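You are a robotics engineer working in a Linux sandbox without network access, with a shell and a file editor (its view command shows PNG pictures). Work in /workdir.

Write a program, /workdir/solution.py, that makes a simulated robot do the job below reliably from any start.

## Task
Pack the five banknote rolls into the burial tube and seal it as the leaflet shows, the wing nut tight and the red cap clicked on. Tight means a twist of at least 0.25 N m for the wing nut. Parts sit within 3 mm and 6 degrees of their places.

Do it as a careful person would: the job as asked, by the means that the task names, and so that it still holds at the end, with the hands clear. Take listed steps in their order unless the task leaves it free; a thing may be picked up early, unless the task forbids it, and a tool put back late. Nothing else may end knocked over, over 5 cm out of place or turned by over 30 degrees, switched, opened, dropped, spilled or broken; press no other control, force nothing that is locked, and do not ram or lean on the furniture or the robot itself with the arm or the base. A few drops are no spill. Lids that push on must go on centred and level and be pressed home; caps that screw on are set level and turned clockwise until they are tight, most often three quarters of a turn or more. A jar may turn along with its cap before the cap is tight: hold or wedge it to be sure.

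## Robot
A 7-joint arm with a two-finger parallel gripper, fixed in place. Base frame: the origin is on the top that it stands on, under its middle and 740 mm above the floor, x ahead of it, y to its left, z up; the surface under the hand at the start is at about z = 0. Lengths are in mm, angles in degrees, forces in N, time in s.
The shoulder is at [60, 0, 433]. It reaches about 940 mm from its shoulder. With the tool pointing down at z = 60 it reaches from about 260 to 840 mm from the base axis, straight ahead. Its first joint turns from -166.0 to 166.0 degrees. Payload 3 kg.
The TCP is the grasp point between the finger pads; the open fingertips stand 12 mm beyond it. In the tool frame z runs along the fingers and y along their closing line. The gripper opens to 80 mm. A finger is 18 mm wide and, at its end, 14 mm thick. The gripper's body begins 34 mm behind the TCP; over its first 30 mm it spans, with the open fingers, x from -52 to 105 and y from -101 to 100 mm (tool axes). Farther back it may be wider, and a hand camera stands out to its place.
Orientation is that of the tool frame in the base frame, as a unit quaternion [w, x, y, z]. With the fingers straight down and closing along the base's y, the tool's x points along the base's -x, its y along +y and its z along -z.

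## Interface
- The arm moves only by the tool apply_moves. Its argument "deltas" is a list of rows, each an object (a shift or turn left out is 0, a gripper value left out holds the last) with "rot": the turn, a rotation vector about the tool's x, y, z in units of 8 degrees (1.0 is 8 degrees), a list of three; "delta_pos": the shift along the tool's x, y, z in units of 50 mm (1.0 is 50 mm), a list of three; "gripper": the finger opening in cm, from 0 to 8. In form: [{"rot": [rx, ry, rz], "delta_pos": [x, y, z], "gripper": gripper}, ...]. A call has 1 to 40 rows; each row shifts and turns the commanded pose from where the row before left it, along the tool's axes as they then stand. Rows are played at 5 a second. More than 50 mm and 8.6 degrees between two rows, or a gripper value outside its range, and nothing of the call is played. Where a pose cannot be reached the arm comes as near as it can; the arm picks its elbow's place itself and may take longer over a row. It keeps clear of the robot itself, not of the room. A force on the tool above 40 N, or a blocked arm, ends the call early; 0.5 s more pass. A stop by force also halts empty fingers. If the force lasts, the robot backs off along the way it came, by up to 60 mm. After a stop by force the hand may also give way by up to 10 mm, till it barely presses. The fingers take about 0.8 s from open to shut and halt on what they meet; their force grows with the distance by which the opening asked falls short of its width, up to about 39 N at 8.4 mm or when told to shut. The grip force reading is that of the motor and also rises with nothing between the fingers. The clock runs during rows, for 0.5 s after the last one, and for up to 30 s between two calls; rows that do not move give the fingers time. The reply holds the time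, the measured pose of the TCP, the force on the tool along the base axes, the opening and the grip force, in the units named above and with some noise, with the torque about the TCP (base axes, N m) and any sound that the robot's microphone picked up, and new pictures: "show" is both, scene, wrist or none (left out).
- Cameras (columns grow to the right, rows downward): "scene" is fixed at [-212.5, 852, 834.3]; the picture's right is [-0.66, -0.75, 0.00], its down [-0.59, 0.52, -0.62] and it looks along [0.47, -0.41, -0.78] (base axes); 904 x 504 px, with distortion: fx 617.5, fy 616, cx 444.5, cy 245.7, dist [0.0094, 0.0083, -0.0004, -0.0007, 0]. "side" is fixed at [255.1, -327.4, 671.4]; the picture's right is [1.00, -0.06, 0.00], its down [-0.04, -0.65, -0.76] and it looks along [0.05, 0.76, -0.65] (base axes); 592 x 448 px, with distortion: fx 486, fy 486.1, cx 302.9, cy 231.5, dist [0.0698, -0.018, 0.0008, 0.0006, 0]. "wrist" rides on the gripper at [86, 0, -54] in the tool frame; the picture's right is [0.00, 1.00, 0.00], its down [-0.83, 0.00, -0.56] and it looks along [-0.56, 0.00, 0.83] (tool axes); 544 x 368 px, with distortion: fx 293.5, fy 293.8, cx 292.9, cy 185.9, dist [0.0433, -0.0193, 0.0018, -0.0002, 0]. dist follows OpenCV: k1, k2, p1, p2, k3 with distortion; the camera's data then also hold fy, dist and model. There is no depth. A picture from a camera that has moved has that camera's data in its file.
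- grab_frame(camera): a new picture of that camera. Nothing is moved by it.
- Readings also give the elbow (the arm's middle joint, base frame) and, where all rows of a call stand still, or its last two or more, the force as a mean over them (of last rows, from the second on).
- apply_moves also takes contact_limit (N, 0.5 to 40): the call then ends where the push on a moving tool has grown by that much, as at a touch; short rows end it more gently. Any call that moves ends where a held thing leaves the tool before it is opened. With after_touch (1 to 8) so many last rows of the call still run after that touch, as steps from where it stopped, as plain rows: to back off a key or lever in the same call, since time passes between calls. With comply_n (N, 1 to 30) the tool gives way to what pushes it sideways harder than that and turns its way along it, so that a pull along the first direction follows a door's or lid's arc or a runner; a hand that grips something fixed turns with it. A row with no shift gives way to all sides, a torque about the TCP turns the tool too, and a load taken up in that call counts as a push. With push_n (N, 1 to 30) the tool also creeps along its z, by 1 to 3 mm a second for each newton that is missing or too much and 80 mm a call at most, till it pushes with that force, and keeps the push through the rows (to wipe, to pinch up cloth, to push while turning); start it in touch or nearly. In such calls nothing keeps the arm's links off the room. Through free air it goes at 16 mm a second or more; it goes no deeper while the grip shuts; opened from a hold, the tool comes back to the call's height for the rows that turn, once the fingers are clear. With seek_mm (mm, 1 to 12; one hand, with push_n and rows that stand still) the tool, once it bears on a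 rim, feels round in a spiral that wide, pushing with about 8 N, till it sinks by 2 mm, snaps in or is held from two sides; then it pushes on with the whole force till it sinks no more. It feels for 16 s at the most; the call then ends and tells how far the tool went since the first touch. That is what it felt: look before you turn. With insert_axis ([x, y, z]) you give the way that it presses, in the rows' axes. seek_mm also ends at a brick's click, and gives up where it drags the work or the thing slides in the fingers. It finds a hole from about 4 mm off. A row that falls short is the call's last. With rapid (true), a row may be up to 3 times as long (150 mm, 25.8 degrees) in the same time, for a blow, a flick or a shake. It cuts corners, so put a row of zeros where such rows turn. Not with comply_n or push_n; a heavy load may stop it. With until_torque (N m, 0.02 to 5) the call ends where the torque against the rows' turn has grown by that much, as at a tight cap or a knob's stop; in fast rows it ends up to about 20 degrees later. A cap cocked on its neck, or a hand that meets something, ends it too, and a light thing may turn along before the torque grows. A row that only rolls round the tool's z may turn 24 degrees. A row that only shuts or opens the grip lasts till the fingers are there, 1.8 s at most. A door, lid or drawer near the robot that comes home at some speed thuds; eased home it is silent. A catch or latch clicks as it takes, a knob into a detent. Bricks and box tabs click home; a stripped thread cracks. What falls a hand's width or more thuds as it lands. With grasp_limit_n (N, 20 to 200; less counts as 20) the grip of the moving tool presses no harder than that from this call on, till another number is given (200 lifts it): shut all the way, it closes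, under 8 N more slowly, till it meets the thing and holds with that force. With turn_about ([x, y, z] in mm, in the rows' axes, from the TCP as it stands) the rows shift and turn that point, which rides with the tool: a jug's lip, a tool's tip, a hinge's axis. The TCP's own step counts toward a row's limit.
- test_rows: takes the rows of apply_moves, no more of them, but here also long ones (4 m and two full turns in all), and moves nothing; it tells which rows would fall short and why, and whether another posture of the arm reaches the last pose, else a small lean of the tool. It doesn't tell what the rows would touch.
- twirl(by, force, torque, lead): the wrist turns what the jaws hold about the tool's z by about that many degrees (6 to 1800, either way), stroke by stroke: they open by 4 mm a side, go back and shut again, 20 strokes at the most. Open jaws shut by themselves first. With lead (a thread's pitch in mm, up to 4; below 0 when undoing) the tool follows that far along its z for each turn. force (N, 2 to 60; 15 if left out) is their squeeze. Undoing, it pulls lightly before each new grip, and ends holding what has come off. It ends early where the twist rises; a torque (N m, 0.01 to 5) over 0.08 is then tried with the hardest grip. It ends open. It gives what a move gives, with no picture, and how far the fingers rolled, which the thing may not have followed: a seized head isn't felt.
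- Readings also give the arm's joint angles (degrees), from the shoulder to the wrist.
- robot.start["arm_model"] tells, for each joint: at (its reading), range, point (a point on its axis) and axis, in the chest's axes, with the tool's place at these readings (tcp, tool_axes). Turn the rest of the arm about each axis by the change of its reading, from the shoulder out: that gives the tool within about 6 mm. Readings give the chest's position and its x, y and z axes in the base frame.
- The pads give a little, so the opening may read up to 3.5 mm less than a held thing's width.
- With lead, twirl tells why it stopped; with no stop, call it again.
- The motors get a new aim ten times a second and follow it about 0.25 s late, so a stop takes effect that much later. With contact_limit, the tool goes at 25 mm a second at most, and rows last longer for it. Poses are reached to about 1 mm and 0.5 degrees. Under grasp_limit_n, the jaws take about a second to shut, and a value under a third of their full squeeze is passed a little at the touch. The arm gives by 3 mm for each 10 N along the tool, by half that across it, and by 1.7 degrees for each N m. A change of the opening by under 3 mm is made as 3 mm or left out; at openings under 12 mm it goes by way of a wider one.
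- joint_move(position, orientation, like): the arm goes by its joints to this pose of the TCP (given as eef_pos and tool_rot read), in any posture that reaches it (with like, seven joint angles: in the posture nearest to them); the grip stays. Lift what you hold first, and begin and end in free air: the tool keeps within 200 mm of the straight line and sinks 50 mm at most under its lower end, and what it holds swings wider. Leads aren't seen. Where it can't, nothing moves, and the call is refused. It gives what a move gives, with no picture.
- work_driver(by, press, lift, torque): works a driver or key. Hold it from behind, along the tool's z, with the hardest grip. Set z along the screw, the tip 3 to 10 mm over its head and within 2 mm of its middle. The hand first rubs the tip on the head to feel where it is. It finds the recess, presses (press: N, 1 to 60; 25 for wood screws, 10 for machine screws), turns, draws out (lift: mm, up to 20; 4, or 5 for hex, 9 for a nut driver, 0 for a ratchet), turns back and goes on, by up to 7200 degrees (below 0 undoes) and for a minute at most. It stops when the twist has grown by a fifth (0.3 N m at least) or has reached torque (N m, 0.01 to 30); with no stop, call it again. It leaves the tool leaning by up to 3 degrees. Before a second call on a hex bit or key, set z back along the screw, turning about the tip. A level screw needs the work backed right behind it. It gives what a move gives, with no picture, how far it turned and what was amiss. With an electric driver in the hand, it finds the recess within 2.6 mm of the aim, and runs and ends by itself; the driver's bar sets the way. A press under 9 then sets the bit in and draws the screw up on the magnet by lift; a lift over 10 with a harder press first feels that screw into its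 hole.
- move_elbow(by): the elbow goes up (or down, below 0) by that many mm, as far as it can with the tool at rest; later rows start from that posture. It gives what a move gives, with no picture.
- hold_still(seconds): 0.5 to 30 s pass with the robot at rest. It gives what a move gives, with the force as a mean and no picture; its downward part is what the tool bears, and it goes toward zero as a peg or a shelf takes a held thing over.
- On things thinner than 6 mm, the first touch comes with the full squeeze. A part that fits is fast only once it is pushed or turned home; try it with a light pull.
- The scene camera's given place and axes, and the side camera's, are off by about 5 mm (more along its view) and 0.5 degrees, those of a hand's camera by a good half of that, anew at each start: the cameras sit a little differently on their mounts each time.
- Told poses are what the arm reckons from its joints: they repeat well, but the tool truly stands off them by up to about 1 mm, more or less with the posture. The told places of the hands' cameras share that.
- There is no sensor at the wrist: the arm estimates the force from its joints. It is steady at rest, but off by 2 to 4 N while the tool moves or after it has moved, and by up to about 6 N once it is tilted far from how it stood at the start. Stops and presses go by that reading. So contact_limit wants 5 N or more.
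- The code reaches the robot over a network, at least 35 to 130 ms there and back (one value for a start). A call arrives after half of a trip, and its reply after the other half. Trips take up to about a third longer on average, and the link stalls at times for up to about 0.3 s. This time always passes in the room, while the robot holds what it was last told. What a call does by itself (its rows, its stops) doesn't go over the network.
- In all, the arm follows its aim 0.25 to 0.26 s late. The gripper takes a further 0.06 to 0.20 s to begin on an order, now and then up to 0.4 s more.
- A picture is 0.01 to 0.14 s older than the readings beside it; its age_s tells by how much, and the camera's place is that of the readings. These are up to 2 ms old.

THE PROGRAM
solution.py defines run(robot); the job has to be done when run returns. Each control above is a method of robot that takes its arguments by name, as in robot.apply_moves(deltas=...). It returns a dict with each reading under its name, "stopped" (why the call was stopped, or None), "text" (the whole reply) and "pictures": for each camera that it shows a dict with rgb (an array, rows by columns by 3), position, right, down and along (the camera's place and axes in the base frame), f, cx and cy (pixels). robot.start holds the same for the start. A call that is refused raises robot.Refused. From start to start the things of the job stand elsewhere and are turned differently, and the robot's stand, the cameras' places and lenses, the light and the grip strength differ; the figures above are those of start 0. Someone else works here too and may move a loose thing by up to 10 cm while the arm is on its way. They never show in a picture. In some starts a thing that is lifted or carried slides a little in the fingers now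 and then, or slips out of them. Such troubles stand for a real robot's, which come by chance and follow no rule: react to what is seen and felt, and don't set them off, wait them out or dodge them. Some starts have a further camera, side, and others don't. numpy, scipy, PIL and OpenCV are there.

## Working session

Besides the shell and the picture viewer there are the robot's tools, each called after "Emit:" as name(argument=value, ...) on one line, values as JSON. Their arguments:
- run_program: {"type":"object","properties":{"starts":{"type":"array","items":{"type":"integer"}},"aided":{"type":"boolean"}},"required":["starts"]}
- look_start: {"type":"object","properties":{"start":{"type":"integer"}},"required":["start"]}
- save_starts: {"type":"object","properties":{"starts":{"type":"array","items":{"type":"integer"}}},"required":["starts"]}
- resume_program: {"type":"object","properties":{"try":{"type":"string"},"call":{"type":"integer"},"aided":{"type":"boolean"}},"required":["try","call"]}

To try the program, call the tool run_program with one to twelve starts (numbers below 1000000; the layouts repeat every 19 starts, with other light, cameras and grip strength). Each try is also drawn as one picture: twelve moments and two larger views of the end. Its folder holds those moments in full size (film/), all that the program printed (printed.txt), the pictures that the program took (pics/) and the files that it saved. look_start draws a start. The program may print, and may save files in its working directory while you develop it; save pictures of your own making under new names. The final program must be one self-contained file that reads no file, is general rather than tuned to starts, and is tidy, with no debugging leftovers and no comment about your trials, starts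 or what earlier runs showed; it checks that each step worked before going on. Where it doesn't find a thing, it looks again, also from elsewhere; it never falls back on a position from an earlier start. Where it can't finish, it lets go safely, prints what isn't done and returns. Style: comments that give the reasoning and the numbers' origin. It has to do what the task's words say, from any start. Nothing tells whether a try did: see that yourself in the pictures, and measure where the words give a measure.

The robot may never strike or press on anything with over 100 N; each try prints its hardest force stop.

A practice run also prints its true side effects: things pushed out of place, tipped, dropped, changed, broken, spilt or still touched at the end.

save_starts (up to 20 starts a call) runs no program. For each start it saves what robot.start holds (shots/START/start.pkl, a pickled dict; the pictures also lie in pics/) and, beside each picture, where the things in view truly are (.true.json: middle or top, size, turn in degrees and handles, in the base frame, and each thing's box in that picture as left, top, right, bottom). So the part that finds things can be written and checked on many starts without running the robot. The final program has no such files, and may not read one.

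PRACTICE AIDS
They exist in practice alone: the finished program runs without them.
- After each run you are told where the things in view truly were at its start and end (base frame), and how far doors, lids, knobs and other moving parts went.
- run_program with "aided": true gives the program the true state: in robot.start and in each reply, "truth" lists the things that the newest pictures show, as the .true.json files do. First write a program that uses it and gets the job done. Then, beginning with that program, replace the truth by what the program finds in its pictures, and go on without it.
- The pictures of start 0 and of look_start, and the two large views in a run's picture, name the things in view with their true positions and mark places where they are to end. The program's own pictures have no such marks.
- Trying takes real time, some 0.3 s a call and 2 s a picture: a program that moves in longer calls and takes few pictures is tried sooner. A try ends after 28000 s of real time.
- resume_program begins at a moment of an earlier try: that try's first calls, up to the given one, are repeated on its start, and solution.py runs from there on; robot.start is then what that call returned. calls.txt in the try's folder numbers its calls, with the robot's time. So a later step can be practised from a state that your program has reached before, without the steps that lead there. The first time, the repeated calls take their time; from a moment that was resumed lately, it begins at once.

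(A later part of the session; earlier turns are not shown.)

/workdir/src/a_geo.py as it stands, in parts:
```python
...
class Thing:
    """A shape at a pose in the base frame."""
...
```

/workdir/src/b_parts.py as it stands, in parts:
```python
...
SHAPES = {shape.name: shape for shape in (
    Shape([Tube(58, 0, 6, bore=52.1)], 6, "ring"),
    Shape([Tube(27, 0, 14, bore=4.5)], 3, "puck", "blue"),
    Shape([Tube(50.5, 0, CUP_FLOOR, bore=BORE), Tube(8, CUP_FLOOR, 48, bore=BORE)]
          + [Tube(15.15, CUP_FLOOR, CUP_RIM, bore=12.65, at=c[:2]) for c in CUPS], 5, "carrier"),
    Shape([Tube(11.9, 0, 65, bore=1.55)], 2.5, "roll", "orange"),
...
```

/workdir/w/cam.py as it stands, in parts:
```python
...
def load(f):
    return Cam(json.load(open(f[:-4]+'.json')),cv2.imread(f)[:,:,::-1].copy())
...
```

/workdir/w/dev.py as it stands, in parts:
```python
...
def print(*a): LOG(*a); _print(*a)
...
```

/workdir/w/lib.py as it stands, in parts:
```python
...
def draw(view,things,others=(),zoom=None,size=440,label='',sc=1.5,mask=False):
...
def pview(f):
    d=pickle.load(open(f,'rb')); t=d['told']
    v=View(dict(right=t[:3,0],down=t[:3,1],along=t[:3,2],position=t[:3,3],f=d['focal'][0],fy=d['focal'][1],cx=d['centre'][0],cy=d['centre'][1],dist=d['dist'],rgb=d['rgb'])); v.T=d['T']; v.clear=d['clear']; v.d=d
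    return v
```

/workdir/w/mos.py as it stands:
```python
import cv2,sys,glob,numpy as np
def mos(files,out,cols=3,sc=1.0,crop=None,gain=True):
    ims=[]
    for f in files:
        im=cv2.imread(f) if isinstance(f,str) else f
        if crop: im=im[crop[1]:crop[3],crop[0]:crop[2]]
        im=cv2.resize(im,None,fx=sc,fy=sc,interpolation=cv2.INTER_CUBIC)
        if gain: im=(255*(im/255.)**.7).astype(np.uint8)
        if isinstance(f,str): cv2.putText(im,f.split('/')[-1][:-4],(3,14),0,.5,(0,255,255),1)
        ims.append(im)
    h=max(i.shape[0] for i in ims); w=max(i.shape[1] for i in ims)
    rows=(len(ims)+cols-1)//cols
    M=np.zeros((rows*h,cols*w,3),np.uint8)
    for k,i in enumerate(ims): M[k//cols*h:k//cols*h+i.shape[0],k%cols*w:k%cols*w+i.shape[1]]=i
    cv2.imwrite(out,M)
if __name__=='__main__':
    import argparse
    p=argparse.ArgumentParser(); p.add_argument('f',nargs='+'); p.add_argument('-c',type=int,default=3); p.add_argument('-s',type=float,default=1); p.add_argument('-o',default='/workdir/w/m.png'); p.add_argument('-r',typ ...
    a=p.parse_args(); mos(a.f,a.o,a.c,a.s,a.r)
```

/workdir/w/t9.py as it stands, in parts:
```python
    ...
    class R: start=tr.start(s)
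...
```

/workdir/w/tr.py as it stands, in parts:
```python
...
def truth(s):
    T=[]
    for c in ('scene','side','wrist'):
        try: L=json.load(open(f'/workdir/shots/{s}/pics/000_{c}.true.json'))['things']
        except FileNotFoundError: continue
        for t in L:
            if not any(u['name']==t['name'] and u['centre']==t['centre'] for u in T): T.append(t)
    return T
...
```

View /workdir/start0/pics/000_scene.png

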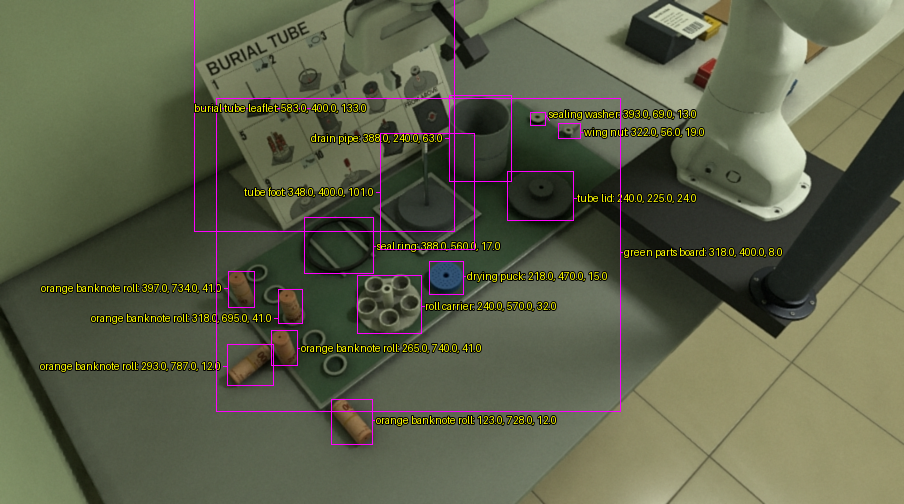

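```bash
cd /workdir; python3 -c "
import cv2
for k in range(4): print(cv2.imread(f'w/l{k}.png').shape)"; cat runs/011_start12/log.txt | cut -c1-220 | head -150; cat w/tr.py
```

```text
(920, 1360, 3)
(1400, 1600, 3)
(1400, 1600, 3)
(1400, 1600, 3)
== survey at call 16
#16 22s plan ring p[349.9  -3.1 262.2] w80.1 g0.1 F[ 0.  -1.   0.2] lean=43 take=28.32 leave=18.07
#18 55s relocated ring d[0.3 0.2 0. ] r[0. 0. 0.] E[-0.1 -0.2 -0.1] t0/0 merit=0.47 sights=0.87
#20 56s relocated ring d[-0.   0.1  0. ] r[-0. -0.  0.] E[-0.1 -0.1 -0.1] t0/0 merit=0.44 sights=0.7
#23 61s gripped p[334.4 171.8  26.5] w4.8 g37.6 F[-0.2 -1.1  1.6] off[ 0.2 -0.5 -0.4] 
#26 65s in hand ring d[0.3 0.4 2.5] r[-0.9 -0.8  0. ] E[0.8 0.5 1.2] t1/1 merits=[36. 40. 41.]
#26 65s stack None d[ 0.2 -0.1 -0.2] r[ 0.1  0.1 -0. ] 
#28 68s in hand ring d[-0.2 -0.   0.1] r[-0. -0. -0.] E[0.6 0.7 0.9] t0/0 merits=[46. 40. 43.]
#28 68s stack None d[ 0.   0.6 -0.3] r[-0.2  0.1 -0. ] 
#30 76s lowered p[331.6  51.9  50.1] w4.8 g37.9 F[ 0.8 -0.4  1.3] off[ 0.  -0.4 21.2] lift=20.31
#33 81s stack None d[0.1 0.4 0.2] r[-0.1  0.1  0. ] 
#33 81s placed ring d[ 0.9 -0.1  0.1] r[-0.1  0.3 -0. ] E[-0.5 -0.3  0.1] t0/0 merit=0.55 sights=0.85 free=0.54 dz=0.37 tilt=1.71
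== ring at call 33
#33 81s plan puck p[331.4  51.9 239.9] w80.1 g0.0 F[1.7 0.5 0.3] lean=38 take=44.15 leave=35.61
#36 86s relocated puck d[0.1 0.3 0. ] r[ 0.  -0.  -2.7] E[-0.1  0.1 -0.1] t0/0 merit=0.53 sights=1.0
#38 88s relocated puck d[ 0.1 -0.1  0. ] r[-0.  -0.  -1.8] E[ 0.1 -0.  -0.1] t0/0 merit=0.55 sights=1.0
#41 93s gripped p[222.4  72.1  28.1] w52.8 g38.2 F[ 1.2 -0.5  1.6] off[ 0.3 -0.2  0.1] 
#45 99s in hand puck d[ 0.   0.2 -0.3] r[ 0.2 -0.7 -0. ] E[ 0.1  0.3 -0.5] t1/0 merits=[58. 54. 54.]
#45 99s stack None d[-0.2  0.   0.1] r[ 0. -0. -0.] 
#47 101s in hand puck d[ 0.2 -0.2  0.3] r[ 0.3 -0.3  0. ] E[-0.1 -0.2  0.1] t1/0 merits=[50. 46. 46.]
#47 101s stack None d[-0.2 -0.1 -0.1] r[ 0.  -0.1 -0. ] 
#49 108s lowered p[351.1   1.1 102.7] w52.8 g38.2 F[0.7 0.3 0.7] off[-0.8 -0.3 50.9] lift=51.29
#52 112s stack None d[-0.3  0.2  0.4] r[ 0. -0. -0.] 
#52 112s placed puck d[-0.8 -0.3  0.3] r[ 0.1 -0.  -0. ] E[-0.2  0.5  0.3] t0/0 merit=0.59 sights=0.84 free=0.6 dz=-0.7 tilt=4.06
== puck at call 52
#52 112s plan carrier p[351.    0.8 233.8] w79.8 g0.3 F[ 1.9  0.1 -0.3] lean=43 take=8.63 leave=16.47
#55 117s relocated carrier d[0.2 0.2 0. ] r[-0.  0.  0.] E[ 0.1 -0.1 -0.1] t0/0 merit=0.64 sights=1.0
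#57 119s relocated carrier d[-0.   0.2  0. ] r[-0.  0. -0.] E[ 0.   0.1 -0.1] t0/0 merit=0.65 sights=1.0
#60 123s gripped p[243.1 171.7  52.9] w15.0 g37.9 F[1.3 0.3 2.5] off[-0.3 -0.1 -0.2] 
#63 129s in hand carrier d[ 0.8 -0.3 -0.1] r[-0.  -0.2  0.2] E[ 0.6  0.2 -0.5] t0/0 merits=[56. 51. 51.]
#63 129s stack None d[-0.1 -0.1  0.1] r[ 0.  -0.1 -0. ] 
#65 132s in hand carrier d[-0.1  0.  -0.3] r[ 0.1 -0.   0. ] E[ 0.5  0.7 -0.9] t0/0 merits=[58. 52. 52.]
#65 132s stack None d[ 0.2 -0.  -0. ] r[ 0. -0.  0.] 
#67 140s lowered p[349.8   1.3 102.5] w15.0 g38.0 F[3.  1.1 1.7] off[-0.8 -0.5 11.1] lift=10.62
#70 144s stack None d[-0.1 -0.2  0.5] r[ 0. -0.  0.] 
#70 144s placed carrier d[-0.6 -0.1  0.2] r[ 0.1 -0.2 -0.2] E[ 0.  -0.3  0.2] t0/0 merit=0.6 sights=0.92 free=0.6 dz=-0.23 tilt=0.37
== carrier at call 70
#70 144s plan roll p[348.6   0.9 258.6] w79.8 g0.1 F[ 1.  -0.6 -0.7] lean=44 take=12.09 leave=55.47
#72 154s relocated roll d[-0.1  0.5  0. ] r[ 0. -0. -0.] E[-0.4  0.1 -0.6] t0/0 merit=0.65 sights=1.0
#74 156s relocated roll d[ 0.2 -0.2  0. ] r[0. 0. 0.] E[-0.2 -0.1 -0.6] t0/0 merit=0.57 sights=1.0
#77 162s gripped p[344.9 321.6  62.9] w23.1 g23.9 F[1.8 0.1 3.1] off[-0.1 -0.2 -0.1] 
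#81 168s in hand roll d[-0.3 -0.1 -0.2] r[0.2 0.2 0. ] E[ 0.3  0.  -1.1] t0/0 merits=[47. 42. 42.]
#81 168s stack None d[-0.4  0.3  0.3] r[ 0.1 -0.1  0. ] 
#81 168s cups carrier d[-0.4  0.3  0.2] r[ 0.1 -0.1 -0. ] E[-0.3  0.1 -0.1] t0/0 
#83 172s in hand roll d[ 0.2  0.2 -0.1] r[0.5 0.4 0. ] E[-0.2  0.4 -0.5] t1/0 merits=[48. 47. 47.]
#83 172s stack None d[ 0.1 -0.  -0. ] r[ 0.2 -0.   0. ] 
#83 172s cups carrier d[ 0.2  0.1 -0.2] r[ 0.1 -0.   0. ] E[ 0.3 -0.  -0.5] t0/0 
   #85 STOP apply_moves: stopped in row 8: the force on the tool changed by as much as was asked; the commanded pose now lies on the row's line, as far along as the tool got
#85 175s lowered p[318.6 -25.5 104.8] w23.1 g24.4 F[0.7 1.6 2.3] off[0.1 0.1 0. ] lift=0.0
#88 179s stack None d[-0.  -0.1  0.3] r[ 0.2  0.  -0.1] 
#88 179s placed roll d[ 0.6 -0.1  0.2] r[ 0.1  0.3 -0.1] E[ 0.2  0.2 -0.8] t0/0 merit=0.49 sights=1.0 free=0.55 dz=-6.7 tilt=2.88
== roll at call 88
#88 179s plan roll p[318.1 -24.8 262. ] w79.8 g0.0 F[-0.7  1.7  0.7] lean=62 take=23.35 leave=33.02
#90 193s relocated roll d[0.2 0.4 0. ] r[-0.  0. -0.] E[ 0.1 -0.1 -0.6] t0/0 merit=0.59 sights=1.0
#92 195s relocated roll d[0.2 0.2 0. ] r[ 0.  0. -0.] E[ 0.3  0.1 -0.6] t0/0 merit=0.56 sights=1.0
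#95 200s gripped p[214.  297.3  62.1] w23.1 g24.0 F[ 1.1 -1.   3.5] off[0.1 0.2 0.2] 
#98 205s in hand roll d[-0.3 -0.3 -0.3] r[ 0.3 -0.2 -0. ] E[ 0.3  0.5 -0.4] t0/0 merits=[56. 42. 46.]
#98 205s stack None d[ 0.  -0.4 -0.3] r[ 0.   0.  -0.1] 
#98 205s cups carrier d[-0.  -0.6 -0.3] r[ 0.   0.  -0.6] E[ 0.1 -0.7 -0.6] t0/0 
#100 208s in hand roll d[ 0.2  0.2 -0. ] r[0.  0.2 0. ] E[-0.3  0.9 -0.1] t0/0 merits=[54. 50. 50.]
#100 208s stack None d[ 0.1 -0.3 -0.1] r[ 0.1  0.  -0.3] 
#100 208s cups carrier d[ 0.2 -0.3 -0.2] r[ 0.  -0.  -0.5] E[ 0.3 -0.4 -0.5] t0/0 
   #102 STOP apply_moves: stopped in row 8: the force on the tool changed by as much as was asked; the commanded pose now lies on the row's line, as far along as the tool got
#102 212s lowered p[319.3  26.1 103.9] w23.1 g24.0 F[ 1.4 -0.6  2.1] off[ 0.1 -0.4  0.1] lift=0.0
#105 216s stack None d[ 0.  -0.6 -0. ] r[ 0.1  0.  -0. ] 
#105 216s placed roll d[ 0.2 -0.6  0. ] r[ 0.6  0.2 -0. ] E[-0.1  0.1 -0.8] t1/0 merit=0.52 sights=1.0 free=0.6 dz=-8.31 tilt=0.23
== roll at call 105
#105 216s plan roll p[318.7  26.2 261. ] w80.1 g0.0 F[-0.1  0.1 -1.2] lean=24 take=11.47 leave=16.9
#107 227s relocated roll d[-0.4 -0.1  0. ] r[ 0. -0.  0.] E[-0.4 -0.4 -0.6] t0/0 merit=0.53 sights=1.0
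#109 229s relocated roll d[-0.  -0.3  0. ] r[0. 0. 0.] E[-0.5 -0.7 -0.6] t0/0 merit=0.45 sights=1.0
#112 233s gripped p[196.8 346.7  68.6] w23.1 g23.4 F[0.9 0.  1.1] off[ 0.  -0.1 -0.2] 
#116 240s in hand roll d[ 0.6 -0.   0.1] r[-0.2 -0.  -0. ] E[-0.6  0.2 -0.7] t0/0 merits=[42. 40. 38.]
#116 240s stack None d[ 0.1 -0.5  0.3] r[0.3 0.1 0. ] 
#116 240s cups carrier d[ 0.1 -0.6  0.1] r[0.2 0.1 0.1] E[ 0.2  0.3 -0.2] t0/0 
#118 243s in hand roll d[ 0.2 -0.5 -2.6] r[1.2 5.2 0. ] E[ 0.1  0.3 -3.1] t5/1 merits=[40. 37. 45.]
#118 243s stack None d[ 0.2 -0.4  0.3] r[0.1 0.  0.1] 
#118 243s cups carrier d[ 0.3 -0.5  0.2] r[0.1 0.  0. ] E[ 0.4  0.4 -0.2] t0/0 
   #120 STOP apply_moves: stopped in row 6: the force on the tool changed by as much as was asked; the commanded pose now lies on the row's line, as far along as the tool got
#120 246s lowered p[357.9 -34.3 127.3] w23.1 g23.4 F[ 0.7 -0.1  2.4] off[-0.1  0.1 14.1] lift=0.0
   #121 STOP apply_moves: stopped in row 2: it sank and bears again, or is held from two sides; the commanded pose is now the measured one
#121 250s felt p[359.1 -34.6 111.3] w23.1 g23.1 F[1.1 0.5 1.4] off[ 1.1 -0.2 -1.9] text=clock: 250.2
eef_pos: [359.1, -34.6, 111.3]
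tool_rot: [-0.167, 0.17, 0.97, 0.039]
force: [1.1, 0.5, 1.4]
mean force: [0.2, 0.4, 5.09]
torque: [-0.11, -0.05, 0.17]
width: 23.1
grasp_force: 23.1
joint angles: [-6.6, 17.0, -0.2, 157.9, 13.2, 24.6, 0.1]
elbow: [230.2, -19.9, 711.0]
joints allow a turn about the tool's z of: [150.0, -260.0]
the tool went since the first touch: [1.1, -0.3, -15.8]
chest position: [0.0, 0.1, 433.1]
chest axes: [[1.0, 0.0, 0.0], [0.0, 1.0, 0.0], [0.0, 0.0, 1.0]]
stopped in row 2: it sank and bears again, or is held from two sides; the commanded pose is now the measured one
   #122 STOP apply_moves: stopped in row 2: the force on the tool changed by as much as was asked; the commanded pose now lies on the row's line, as far along as the tool got
#122 252s lowered p[359.1 -34.5 111.4] w23.1 g22.9 F[0.9 0.9 1.8] off[ 0.   0.1 -1.8] lift=0.0
#125 256s stack None d[-0.2 -0.2  0.1] r[0.1 0.1 0.1] 
#125 256s placed roll d[ 0.3 -0.9  0.1] r[0.3 0.1 0.1] E[-2.9 -0.5 -0.8] t0/0 merit=0.2 sights=0.8 free=0.52 dz=-5.57 tilt=1.79
== roll at call 125
#125 256s plan roll p[358.8 -34.2 267.9] w79.5 g0.0 F[1.1 0.1 0.5] lean=24 take=16.13 leave=14.97
#127 267s relocated roll d[-0.2 -0.3  0. ] r[-0.  0.  0.] E[-0.6 -0.5 -0.6] t0/0 merit=0.5 sights=1.0
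#129 268s relocated roll d[-0.2 -0.   0. ] r[-0.  0.  0.] E[-0.8 -0.5 -0.6] t0/0 merit=0.42 sights=1.0
#132 273s gripped p[441.9 343.5  68.3] w23.1 g24.9 F[0.6 0.3 2.7] off[-0.2 -0.4 -0.5] 
#135 278s in hand roll d[ 4.6  1.1 -5. ] r[-1.1  2.2 -0. ] E[ 3.6  1.3 -6.1] t2/0 merits=[30. 37. 41.]
#135 278s stack None d[ 0.1 -0.1  0.1] r[0.1 0.  0. ] 
#135 278s cups carrier d[ 1.  -1.1 -0.1] r[0.1 0.1 3.4] E[ 0.1 -0.2 -0.4] t0/0 
#137 281s in hand roll d[-0.2 -0.  -0.2] r[-0.  -0.1 -0. ] E[ 3.2  1.7 -5.7] t0/3 merits=[42. 35. 38.]
#137 281s stack None d[0.2 0.1 0.2] r[0.2 0.2 0.2] 
#137 281s cups carrier d[ 0.7 -0.  -0.2] r[0.2 0.1 1.2] E[-0.2  0.8 -0.6] t0/0 
#139 284s lowered p[355.6  32.2 113.2] w23.1 g25.2 F[-0.2 -0.7  2.4] off[-0.4 -0.4 -2.5] lift=0.0
#142 289s stack None d[ 0.  -0.1 -0. ] r[0.1 0.  0. ] 
#142 289s placed roll d[-1.5 -0.5 -0.1] r[ 0.2 -0.2  0. ] E[ 1.5 -0.3 -0.8] t0/0 merit=0.32 sights=0.75 free=0.54 dz=-0.98 tilt=2.98
== roll at call 142
#144 292s examined roll d[0.2 0.8 0. ] r[ 0.   0.  -0.1] E[ 0.  -0.4 -0.1] t90/90 merit=0.59
#146 295s examined roll d[0.2 0.5 0. ] r[ 0.  0. -0.] E[-0.1 -0.7 -0.1] t90/90 merit=0.63
#146 295s restage p[272.1 407.8 149.1] w79.5 g0.2 F[ 0.4  0.  -0.4] place=[ 268.  -310.4    7.8] lean=62
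#149 308s relocated roll d[-0.3  0.3  0. ] r[-0.  0. -0.] E[-0.3 -0.4 -0.1] t90/90 merit=0.46 sights=0.91
#151 310s relocated roll d[-0.  -0.2  0. ] r[ 0.  -0.  -0.1] E[-0.4 -0.6 -0.1] t90/90 merit=0.41 sights=1.0
#154 314s gripped p[285.5 415.   17.8] w23.1 g24.1 F[ 0.1 -0.3  1. ] off[-0.2  0.1  0.1] 
#158 325s in hand roll d[ 0.2 -0.2  0.1] r[ 0. -0. -0.] E[ 0.1 -0.3 -0.5] t0/0 merits=[59. 52. 41.]
   #160 STOP apply_moves: stopped in row 6: the force on the tool changed by as much as was asked; the commanded pose now lies on the row's line, as far along as the tool got
#160 329s lowered p[ 271.1 -314.8   61.7] w23.1 g24.3 F[ 1.  -1.1  4.1] off[-0.5 -0.2 -0.1] lift=0.0
#162 332s plan roll p[ 270.9 -314.2  189.2] w32.1 g0.1 F[ 2.1 -0.6  0.5] lean=34 take=8.46 leave=21.29
#164 339s relocated roll d[-0.7  0.3  0. ] r[0. 0. 0.] E[ 0.4 -0.1 -0.7] t0/0 merit=0.58 sights=1.0
#166 341s relocated roll d[-0.2  0.1  0. ] r[0. 0. 0.] E[ 0.2 -0.  -0.7] t0/0 merit=0.57 sights=1.0
#169 346s gripped p[ 270.1 -313.1   69. ] w23.1 g22.6 F[ 0.2 -0.6  3.9] off[0.1 0.3 0.6] 
#172 351s in hand roll d[-0.   0.1 -0.6] r[-0.1 -0.3 -0. ] E[ 0.3  0.5 -0.5] t1/0 merits=[40. 38. 40.]
#172 351s stack None d[-0.  -0.2  0.1] r[0.1 0.  0. ] 
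#172 351s cups carrier d[ 0.4 -0.8 -0.1] r[0.1 0.1 4.6] E[ 0.5  0.1 -0.4] t0/0 
#174 354s in hand roll d[ 0.  -0.   0.1] r[ 0.  -0.2 -0. ] E[-0.1 -0.3  0. ] t0/0 merits=[46. 42. 41.]
#174 354s stack None d[ 0.  -0.  -0.1] r[ 0.1 -0.   0.1] 
#174 354s cups carrier d[-0.2 -0.1  0.1] r[ 0.  -0.   1.1] E[-0.2  0.7 -0.3] t0/0 
#176 357s lowered p[386.6   1.  122.1] w23.1 g22.2 F[0.7 0.5 2.7] off[ 0.2 -0.  11.2] lift=11.0
#179 361s stack None d[ 0.1 -0.4  0.2] r[ 0.1 -0.   0.1] 
#179 361s placed roll d[0.3 0.3 0.2] r[0.  0.1 0.1] E[ 0.5  0.  -0.5] t0/0 merit=0.5 sights=0.89 free=0.53 dz=-6.22 tilt=2.25
== roll at call 179
#179 361s plan pipe p[385.5   0.9 267.5] w80.1 g0.0 F[1.4 0.1 0.8] lean=43 take=9.24 leave=6.3
#181 366s relocated pipe d[0.1 0.2 0. ] r[ 0. -0. -0.] E[ 0.2 -0.  -0.1] t0/0 merit=0.65 sights=0.9
#183 369s relocated pipe d[ 0.1 -0.  -0. ] r[ 0. -0.  0.] E[ 0.4 -0.1 -0.1] t0/0 merit=0.59 sights=0.74
#186 373s gripped p[ 348.6 -196.6  115. ] w3.9 g37.5 F[1.5 0.8 3.8] off[-0.6  0.2 -0.1] 
#189 378s in hand pipe d[ 0.6 -1.2 -0.2] r[ 0.5 -0.4  0. ] E[ 0.4 -0.7 -0.1] t1/0 merits=[41. 43. 43.]
#189 378s stack None d[-0.  -0.9  0.2] r[ 0.2  0.  -0. ] 
#191 380s in hand pipe d[ 0.2 -0.1 -0.1] r[-0.1 -0.1 -0. ] E[ 0.2 -0.2 -0.2] t0/0 merits=[44. 40. 40.]
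#191 380s stack None d[-0.3 -0.1 -0. ] r[ 0.1 -0.1 -0. ] 
   #193 STOP apply_moves: stopped in row 39: the force on the tool changed by as much as was asked; the commanded pose now lies on the row's line, as far along as the tool got
#193 390s lowered p[331.6 -51.5 131. ] w3.9 g37.7 F[0.7 0.1 3.3] off[ 0.2 -1.4 -0.7] lift=0.0
#196 395s stack None d[-0.3 -0.3 -0.3] r[ 0.1 -0.   0.1] 
#196 395s placed pipe d[-0.3 -0.9 -0.8] r[0.2 0.1 0.1] E[ 0.3 -0.2 -0.8] t0/0 merit=0.62 sights=0.66 free=0.62 dz=-0.88 tilt=0.15
== pipe at call 196
import json,pickle,sys,numpy as np
def truth(s):
    T=[]
    for c in ('scene','side','wrist'):
        try: L=json.load(open(f'/workdir/shots/{s}/pics/000_{c}.true.json'))['things']
        except FileNotFoundError: continue
        for t in L:
            if not any(u['name']==t['name'] and u['centre']==t['centre'] for u in T): T.append(t)
    return T
def start(s): return pickle.load(open(f'/workdir/shots/{s}/start.pkl','rb'))
if __name__=='__main__':
  for s in range(19):
    T=truth(s); d=start(s)
    print('==',s,d['eef_pos'],d['tool_rot'],d['chest position'],[ (c,np.round(p['position']).tolist()) for c,p in d['pictures'].items() if c!='wrist'])
    print('; '.join(f"{t['name'].split()[-1]}{[int(x) for x in t['centre']]} y{int(t['yaw'])}"+(f" t{t['tilt']}" if t['tilt'] else '') for t in sorted(T,key=lambda t:t['name'].split()[-1])))
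```

View /workdir/w/l0.png

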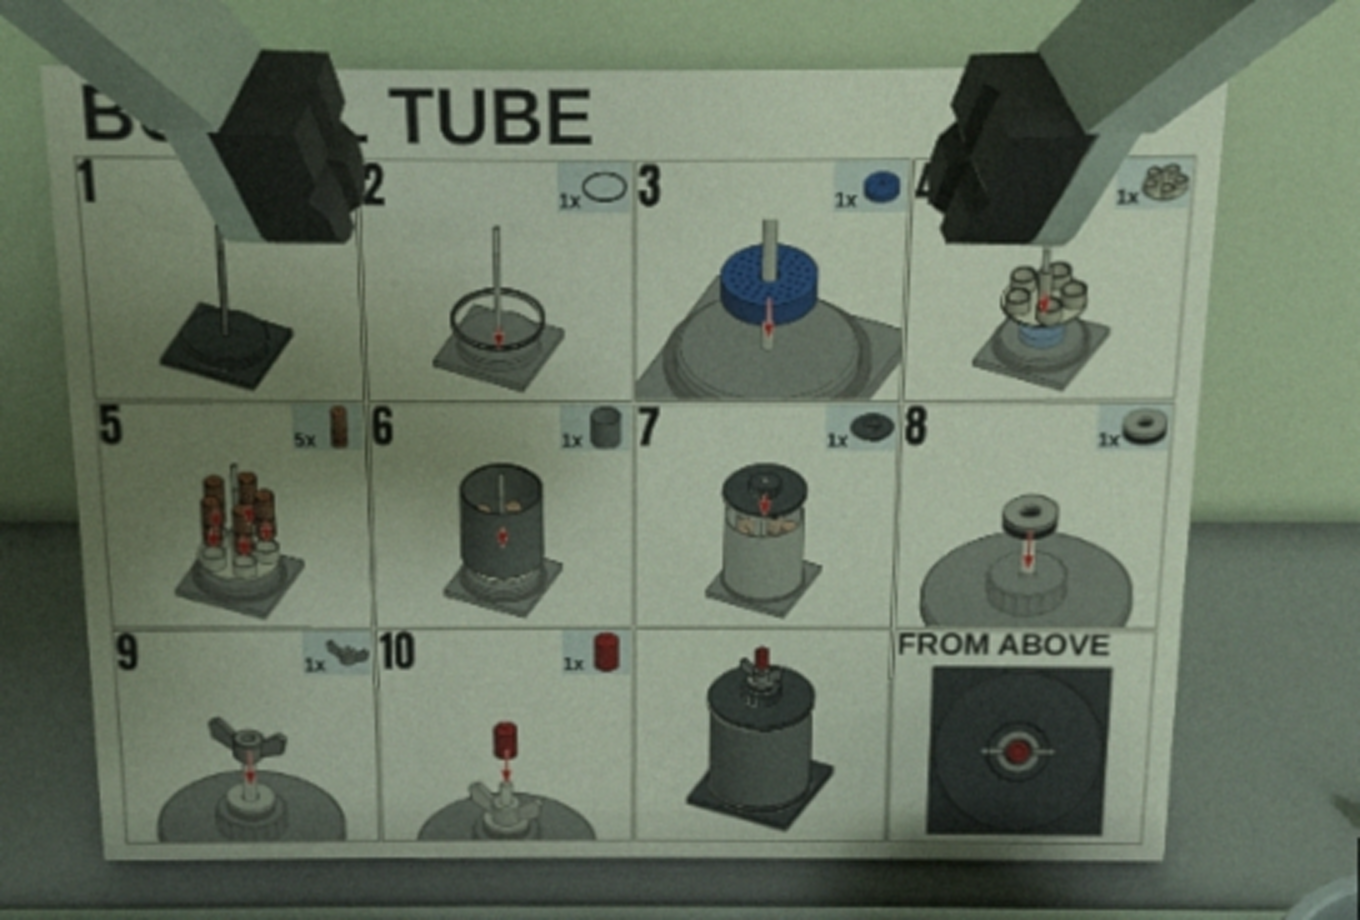

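```bash
cd /workdir; python3 - <<'E'
import sys; sys.path.insert(0,'w'); import tr, numpy as np
for s in range(19):
    T=tr.truth(s); B=[t for t in T if 'board' in t['name']][0]; a=np.radians(B['yaw']); R=np.array([[np.cos(a),np.sin(a)],[-np.sin(a),np.cos(a)]])
    o=f"{s}: B{[int(x) for x in B['centre'][:2]]} y{B['yaw']:.0f} | "
    for t in sorted(T,key=lambda t:t['name'].split()[-1]):
        n=t['name'].split()[-1]
        if n in('nut','cap','washer','roll') or t['tilt'] and n!='leaflet':
            p=R@(np.array(t['centre'][:2])-B['centre'][:2]); o+=f"{n}({p[0]:.0f},{p[1]:.0f},{t['centre'][2]:.0f})"+(f"t{t['tilt']:.0f}y{t['yaw']:.0f}" if t['tilt'] else '')+' '
    print(o)
E
ls shots | wc -l; cat w/t9.py | head -40; cat runs/015_start12/printed.txt | tail -30 | cut -c1-260
```

```text
0: B[318, 400] y-90 | cap(289,132,16)t90y-165 nut(344,4,19) roll(-334,79,41) roll(-340,-53,41) roll(-295,0,41) roll(-387,-25,12)t90y-174 roll(-328,-195,12)t90y-90 washer(331,75,13) 
1: B[189, -260] y-135 | cap(391,42,8)t90y1 nut(318,18,19) roll(-235,194,12)t90y-140 roll(-295,56,41) roll(-327,209,12)t90y-133 roll(-336,-9,41) washer(299,129,13) 
2: B[318, -50] y-90 | cap(323,146,16)t90y-102 nut(361,-114,11) roll(-348,-48,41) roll(-360,162,33) roll(-266,182,12)t90y90 roll(-338,84,41) roll(-339,-134,41) washer(265,125,13) 
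3: B[318, 50] y-90 | cap(343,115,16)t90y170 nut(379,-121,8)t126y13 roll(-252,191,12)t90y90 roll(-336,39,41) roll(-320,-24,41) roll(-321,-138,41) roll(-343,-78,41) washer(347,-28,13) 
4: B[318, 0] y-90 | cap(385,-109,7)t90y-1 nut(330,177,9)t90y85 roll(-392,-32,12)t90y-8 roll(-295,55,41) roll(-295,0,41) roll(-349,43,41) roll(-398,59,12)t90y2 washer(295,69,13) 
5: B[225, -225] y-135 | cap(347,47,16)t90y-154 nut(320,141,19) roll(-256,137,41) roll(-400,18,12)t90y136 roll(-332,202,12)t90y-131 roll(-342,-104,41) roll(-336,76,41) washer(363,-120,9)t18y60 
6: B[318, 50] y-90 | cap(347,-1,15)t90y17 nut(335,123,19) roll(-335,147,41) roll(-295,55,41) roll(-332,2,41) roll(-327,-56,41) roll(-295,-148,41) washer(355,-56,11)t27y112 
7: B[318, 400] y-90 | cap(340,-25,16)t90y-101 nut(361,132,14)t31y-110 roll(-329,107,41) roll(-261,137,41) roll(-337,-23,41) roll(-299,-186,12)t90y-91 roll(-401,-103,12)t90y0 washer(353,68,11)t30y30 
8: B[318, 300] y-90 | cap(349,31,16)t90y-1 nut(248,124,19) roll(-322,-194,12)t90y91 roll(-255,190,12)t90y-92 roll(-349,52,41) roll(-343,-18,41) roll(-360,160,33) washer(295,52,13) 
9: B[318, 0] y-90 | cap(304,148,16)t90y128 nut(327,48,19) roll(-341,49,41) roll(-340,-127,41) roll(-342,130,41) roll(-400,-6,12)t90y177 roll(-295,-110,41) washer(338,-5,13) 
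10: B[296, -154] y-135 | cap(322,-12,16)t90y163 nut(327,-125,19) roll(-397,148,12)t90y134 roll(-310,23,41) roll(-343,84,41) roll(-394,26,12)t90y-44 roll(-339,-93,41) washer(330,100,13) 
11: B[318, 0] y-90 | cap(336,-132,16)t90y24 nut(327,52,19) roll(-346,87,41) roll(-340,-41,41) roll(-327,5,41) roll(-259,194,12)t90y90 roll(-395,-74,12)t90y178 washer(297,-111,13) 
19
exec(open('/workdir/w/lib.py').read())
def bench(s):
    class R: start=tr.start(s)
    b=Bench(R); T=tr.truth(s)
    f=[t for t in T if 'foot' in t['name']][0]; b.lay_out(pose(spin(2,f['yaw']+90),f['centre'][:2]+[0])@shift([-30,0,0]))
    for t in T:
        n=t['name'].split()[-1]
        if n in SHAPES:
            R_=spin(2,t['yaw']+90*(n=='carrier'))@spin(0,-t['tilt'] if t['tilt']>45 else 0); sh=SHAPES[n]
            th=Thing(sh,pose(R_,t['centre']-R_@sh.middle)); lo=th.skin[:,2].min()
            b.loose.append(th.moved(shift(Z*(min((0,8,14),key=lambda z:abs(z-lo))-lo))))
    return b
if __name__=='__main__':
  FALL=dict(ring=25,puck=80,carrier=30)
  for s in map(int,sys.argv[1:]):
    b=bench(s); o=f'{s}: '
    for name in ['ring','puck','carrier']+['roll']*5+['pipe','lid','washer','nut','cap']:
        C=[t for t in b.loose if t.name==name]
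        if not C: continue
        th=max(C,key=lambda t:tilt_of(t.T)); t0=time.time()
        if name=='roll':
            car=b.built[2]; goals=[Goal(car.T@shift(c+Z*4),18,(0,11)) for c in CUPS if gap(put(car.T,c+Z*30)[None],b.built[3:])>0]
        else: goals=[Goal(b.foot.T@turn(Z*a)@shift(Z*SEATS[name]),ROD_TIP-SEATS[name],(0,FALL.get(name,3)),peek=True) for a in (range(0,180,15) if name=='nut' else [0])]
        p=best_transfer(th,goals,b.things(th),b.arm.q); b.loose.remove(th)
        if p:
            h,a,l=p; b.built.append(Thing(th.shape,l.goal.T)); fall=(l.tool@inv(h.T))[2,3]-l.goal.T[2,3]
            o+=f'{name}{"L"*int(tilt_of(th.T)>45)} {h.lean} c{a.cost:.0f}/{l.cost:.0f} f{fall:.0f} {time.time()-t0:.0f}s; '
        else: b.built.append(Thing(th.shape,goals[0].T)); o+=f'{name}{"L"*int(tilt_of(th.T)>45)} NONE; '
    print(o,flush=True)
0 [ 0.  -0.2  0. ] w 18.0 F [ 2.7 -3.5  0. ] tz 0.04 -0.06 41.3  
1 [-0.3  0.8 -1.1] w 18.0 F [ 2.1 -1.4 -0.6] tz -0.13 0.0 41.2  
2 [-0.4  0.2 -1.7] w 18.0 F [ 1.  -0.2 -1. ] tz 0.01 -0.15 41.2  
3 [ 0.  -0.1 -1.9] w 18.0 F [-0.1 -0.3  2. ] tz 0.11 -0.01 41.4  
4 [-0.4  0.8 -2.7] w 18.0 F [ 0.8 -1.  -2.6] tz 0.03 0.04 41.5  
5 [-0.2  1.3 -3.4] w 18.0 F [ 2.3  0.4 -1. ] tz 0.09 -0.03 41.1  
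6 [-0.6  0.8 -3.6] w 16.8 F [ 1.1 -0.8  0.2] tz 0.0 -0.03 41.5  
7 [-0.4  0.7 -4.4] w 16.8 F [ 1.6 -0.5 -0.6] tz -0.02 0.08 41.1  
8 [ 0.2  1.  -4.7] w 16.8 F [ 0.8 -0.2  0.8] tz -0.03 -0.01 41.6  
9 [-0.1  0.6 -5.8] w 16.8 F [ 0.7 -0.7 -0.2] tz 0.05 0.02 41.1  
10 [-0.3  1.  -6.3] w 16.8 F [ 1.8 -2.1 -2.9] tz -0.05 0.04 41.3  
11 [-0.2  0.8 -7. ] w 16.8 F [ 0.4 -1.2  1.2] tz 0.15 -0.05 42.0  
12 [ 0.1  0.5 -6.7] w 17.7 F [ 1.1 -0.6  1.1] tz 0.12 0.11 -63.7 stopped in row 8: the torque g [([348.0, 0.0, 176.0], -112.0, 0)]
(-62 0.64 18.0) (-59 0.34 18.0) (-57 0.48 18.0) (-54 0.68 18.0) (-51 0.62 18.0) (-48 0.32 18.0) (-46 0.47 18.3) (-44 0.79 18.3)  [([348.0, 0.0, 176.0], -132.0, 0)]
(-42 0.78 18.3) (-39 0.7 18.3) (-37 0.76 18.3) (-34 1.01 18.6) (-32 1.03 18.6) (-30 0.88 18.6) (-28 1.1 18.6) (-26 1.04 18.6)  [([348.0, 0.0, 176.0], -154.0, 0)]
(-24 1.31 18.9) (-21 1.34 18.9) (-19 1.41 18.9) (-16 1.48 19.2) (-14 1.56 19.5) (-11 1.56 19.8) (-8 1.48 20.1) (-6 1.72 20.4)  [([348.0, 0.0, 176.0], -174.0, 0)]Traceback (most recent call last):
  File "<stdin>", line 3, in <module>
IndexError: list index out of range
```

```bash
cd /workdir; python3 - <<'E'
import sys; sys.path.insert(0,'w'); import tr, numpy as np
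for s in range(12,19):
    T=tr.truth(s); B=[t for t in T if 'foot' in t['name']][0]; a=np.radians(B['yaw']); R=np.array([[np.cos(a),np.sin(a)],[-np.sin(a),np.cos(a)]])
    o=f"{s}: F{[int(x) for x in B['centre'][:2]]} y{B['yaw']:.0f} | "
    for t in sorted(T,key=lambda t:t['name'].split()[-1]):
        n=t['name'].split()[-1]
        if n in('nut','cap','washer','roll') or t['tilt'] and n!='leaflet':
            p=R@(np.array(t['centre'][:2])-B['centre'][:2]); o+=f"{n}({p[0]:.0f},{p[1]+30:.0f},{t['centre'][2]:.0f})"+(f"t{t['tilt']:.0f}y{t['yaw']:.0f}" if t['tilt'] else '')+' '
    print(o)
print(tr.truth(0)[3])
E
sed -n 150,200p runs/011_start12/log.txt | cut -c1-200; ls runs/007_start3 | head -50; cat w/t11.py
```

```text
12: F[348, 0] y-90 | cap(265,162,7)t90y0 nut(349,75,19) roll(-296,-110,41) roll(-394,-32,12)t90y0 roll(-318,24,41) roll(-344,-122,41) roll(-342,122,41) washer(295,95,13) 
13: F[348, -200] y-90 | cap(395,-53,8)t90y-52 nut(328,-24,19) roll(-295,110,41) roll(-339,80,41) roll(-396,38,12)t90y179 roll(-330,-11,41) roll(-263,207,12)t90y-80 washer(339,57,13) 
14: F[348, 50] y-90 | cap(318,136,15)t90y-97 nut(298,84,19) roll(-298,-203,12)t90y90 roll(-245,149,41) roll(-301,28,41) roll(-332,81,41) roll(-384,-33,12)t90y-7 washer(349,-51,13) 
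15: F[348, 300] y-90 | cap(334,87,16)t90y-50 nut(326,-35,19) roll(-259,206,12)t90y-85 roll(-318,21,41) roll(-340,119,41) roll(-341,-109,41) roll(-344,-40,41) washer(302,129,13) 
16: F[348, -50] y-90 | cap(345,117,16)t90y26 nut(306,-95,19) roll(-325,143,41) roll(-279,147,41) roll(-383,13,12)t90y179 roll(-388,-35,12)t90y178 roll(-391,-112,12)t90y177 washer(361,-121,9)t19y156 
17: F[348, 50] y-90 | cap(339,31,16)t90y123 nut(340,-127,19) roll(-408,96,33) roll(-258,194,12)t90y-88 roll(-337,-76,41) roll(-295,-55,41) roll(-386,-183,12)t90y43 washer(354,108,11)t29y13 
18: F[348, 0] y-90 | cap(334,-120,15)t90y66 nut(331,44,19) roll(-314,23,41) roll(-402,-103,12)t90y-167 roll(-340,79,41) roll(-295,-55,41) roll(-397,-10,12)t90y-176 washer(338,102,13) 
{'name': 'orange banknote roll', 'centre': [397.0, 734.0, 41.0], 'size': [24.0, 24.0, 65.0], 'yaw': 162.0, 'tilt': 0, 'foot_top_z': [8.0, 73.0], 'box': [228, 271, 254, 307]}
== pipe at call 196
#196 395s plan lid p[330.4 -51.4 320.6] w79.5 g0.0 F[ 0.7 -0.4  0.2] lean=43 take=9.54 leave=10.86
#198 399s relocated lid d[0.6 0.3 0. ] r[0. 0. 0.] E[ 0.  -0.2 -0.3] t0/0 merit=0.57 sights=1.0
#200 401s relocated lid d[ 0.1 -0.3  0. ] r[-0. -0.  0.] E[ 0.2 -0.5 -0.3] t0/0 merit=0.5 sights=0.89
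#203 405s gripped p[ 242.7 -178.4   41.3] w42.9 g37.8 F[0.5 0.4 3.7] off[0.  0.1 0.4] 
#206 410s in hand lid d[-0.4  0.   0.6] r[-0.3 -0.2  0. ] E[ 0.5 -0.2  0.4] t0/0 merits=[35. 32. 33.]
#206 410s stack None d[ 0.4 -0.9  0.2] r[-0.2  0.1  0.2] 
#208 413s in hand lid d[-0.2  0.1  0. ] r[-0.  -0.1  0. ] E[-0.1  0.1  0.2] t0/0 merits=[34. 30. 30.]
#208 413s stack None d[ 0.2  0.9 -0. ] r[ 0. -0.  0.] 
   #210 STOP apply_moves: stopped in row 17: the force on the tool changed by as much as was asked; the commanded pose now lies on the row's line, as far along as the tool got
#210 418s lowered p[352.4  -0.4 172.7] w42.9 g38.2 F[ 0.9 -0.8  0.8] off[ 0.1 -0.1 16.4] lift=0.0
   #211 STOP apply_moves: stopped in row 2: it sank and bears again, or is held from two sides; the commanded pose is now the measured one
#211 427s felt p[352.5  -2.7 158. ] w42.9 g38.4 F[1.9 2.4 2.1] off[ 0.2 -2.4  1.7] text=clock: 426.6
eef_pos: [352.5, -2.7, 158.0]
tool_rot: [-0.369, 0.075, 0.926, 0.039]
force: [1.9, 2.4, 2.1]
mean force: [0.81, 0.11, 6.82]
torque: [-0.23, -0.21, -0.06]
width: 42.9
grasp_force: 38.4
joint angles: [-3.1, 17.6, -0.2, 144.7, 5.9, 61.1, 1.1]
elbow: [233.8, -10.0, 708.9]
joints allow a turn about the tool's z of: [120.0, -220.0]
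the tool went since the first touch: [-0.1, -2.0, 0.9]
chest position: [0.0, 0.1, 433.1]
chest axes: [[1.0, 0.0, 0.0], [0.0, 1.0, 0.0], [0.0, 0.0, 1.0]]
stopped in row 2: it sank and bears again, or is held from two sides; the commanded pose is now the measured one
   #212 STOP apply_moves: stopped in row 2: the force on the tool changed by as much as was asked; the commanded pose now lies on the row's line, as far along as the tool got
#212 428s lowered p[352.7  -2.1 156.9] w42.9 g37.4 F[0.6 2.7 2.9] off[0.2 0.6 0.6] lift=0.0
#215 433s stack None d[ 0.1  0.4 -0.1] r[0. 0. 0.] 
#215 433s placed lid d[ 0.2 -1.2 -0.2] r[-0.4  0.2  0.1] E[-0.2 -0.4 -0.5] t0/0 merit=0.41 sights=0.82 free=0.44 dz=0.09 tilt=2.43
== lid at call 215
#217 437s examined washer d[ 0.8 -0.3 -0.3] r[-11.4  -7.4  85. ] E[ 0.9 -0.4 -0.9] t12/0 merit=0.7
#219 441s examined washer d[-0.  -0.1  0. ] r[ 0.  -0.  -9.9] E[ 0.1 -0.2 -0.6] t0/0 merit=0.74
#219 441s plan washer p[ 403.7 -312.8  149.1] w79.8 g0.0 F[1.3 1.8 1.1] lean=20 take=7.96 leave=18.25
#221 447s relocated washer d[0.1 0.3 0. ] r[-0.  -0.  -0.9] E[ 0.2  0.  -0.6] t0/0 merit=0.62 sights=1.0
#223 449s relocated washer d[-0.1 -0.1  0. ] r[-0.   0.   5.3] E[ 0.2 -0.1 -0.6] t0/0 merit=0.63 sights=1.0
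#226 454s gripped p[ 413.5 -297.1   23.7] w28.8 g37.8 F[0.9 0.9 3.4] off[-0.2 -0.6 -0.2] 
#229 458s in hand washer d[ 0.   0.2 -0.1] r[-0.2 -0.1  0. ] E[ 0.9  0.4 -0.7] t0/0 merits=[57. 51. 52.]
#229 458s stack None d[0.6 0.3 0.3] r[ 0.  -0.   0.1] 
#231 461s in hand washer d[-0.4  0.   0.1] r[-0.1 -0.1  0. ] E[ 0.4  0.2 -0.2] t0/0 merits=[52. 47. 47.]
#231 461s stack None d[0.  0.2 0.1] r[ 0.   0.2 -0. ] 
#233 465s lowered p[349.5  -0.5 172.4] w28.8 g37.9 F[ 0.9 -1.   1.8] off[-0.2  0.   0.9] lift=0.75
#236 469s stack None d[0.4 0.6 0.5] r[-0.   0.2  0. ] 
#236 469s placed washer d[0.1 0.5 0.5] r[-0.1  0.1  0. ] E[ 0.7  0.2 -0.6] t0/0 merit=0.59 sights=0.86 free=0.59 dz=-0.13 tilt=0.43
== washer at call 236
calls.txt
film
film.png
log.pkl
pics
printed.txt
solution.py
exec(open('/workdir/w/t9.py').read().split("if __name__")[0])
H=[Hold((2*np.sign(a),0,z),a,24,13) for a,z in((0,62),(12,62),(24,57),(24,62),(34,57),(44,55),(-28,57),(-43,52),(62,52))]
for s in map(int,sys.argv[1:]):
  b=bench(s); b.loose=[t for t in b.loose if t.name in('pipe','lid')]
  b.built=[Thing(SHAPES[n],b.foot.T@shift(Z*SEATS[n])) for n in('ring','puck','carrier')]; car=b.built[2].T
  rolls=sorted([Thing(SHAPES['roll'],car@shift(c+Z*4)) for c in CUPS],key=lambda t:norm(t.middle[:2]-[60,0])); print('start',s,b.foot.T[:2,3])
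  for k in range(5):
    things=b.things()+rolls[:k]; o=f'cup{k} '; best=None
    for hold in H:
        l=best_berth(SHAPES['roll'],hold,[Goal(rolls[k].T,17.5,(0,11))],things,b.arm.q)
        o+=f'|{hold.lean}:'+(f'c{l.cost:.0f} h{heading_of(-l.top[:3,0]):.0f}' if l else '-')
        if l and (not best or l.cost<best.cost): best=l
    print(o,best.q.round().astype(int))
```

```bash
cd /workdir; export OMP_NUM_THREADS=1 OPENBLAS_NUM_THREADS=1; ls runs/011_start12/*inhand*.pkl runs/011_start11/*inhand*.pkl | xargs -n1 basename | tr '\n' ' '; cat > w/t12.py <<'E'
exec(open('/workdir/w/lib.py').read())
fs=[f for r in('011_start12','011_start11') for f in sorted(glob.glob(f'runs/{r}/p*inhand.pkl')) if pickle.load(open(f,'rb'))['name']=='roll']
ims=[]
for f in fs:
    v=pview(f); t=Thing(SHAPES['roll'],v.d['thing']); ims.append(draw(v,[t],zoom=t,size=330,label=f[-22:-11]))
mos(ims[:20],'w/m.png',5,1,gain=False); print(len(fs))
E
python3 w/t12.py
```

```text
p026_inhand.pkl p028_inhand.pkl p062_inhand.pkl p064_inhand.pkl p080_inhand.pkl p082_inhand.pkl p097_inhand.pkl p099_inhand.pkl p115_inhand.pkl p117_inhand.pkl p132_inhand.pkl p134_inhand.pkl p160_inhand.pkl p026_inhand.pkl p028_inhand.pkl p045_inhand.pkl p047_inhand.pkl p063_inhand.pkl p065_inhand.pkl p081_inhand.pkl p083_inhand.pkl p098_inhand.pkl p100_inhand.pkl p116_inhand.pkl p118_inhand.pkl p135_inhand.pkl p137_inhand.pkl p158_inhand.pkl p172_inhand.pkl p174_inhand.pkl p189_inhand.pkl p191_inhand.pkl p206_inhand.pkl p208_inhand.pkl p229_inhand.pkl p231_inhand.pkl 18
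```

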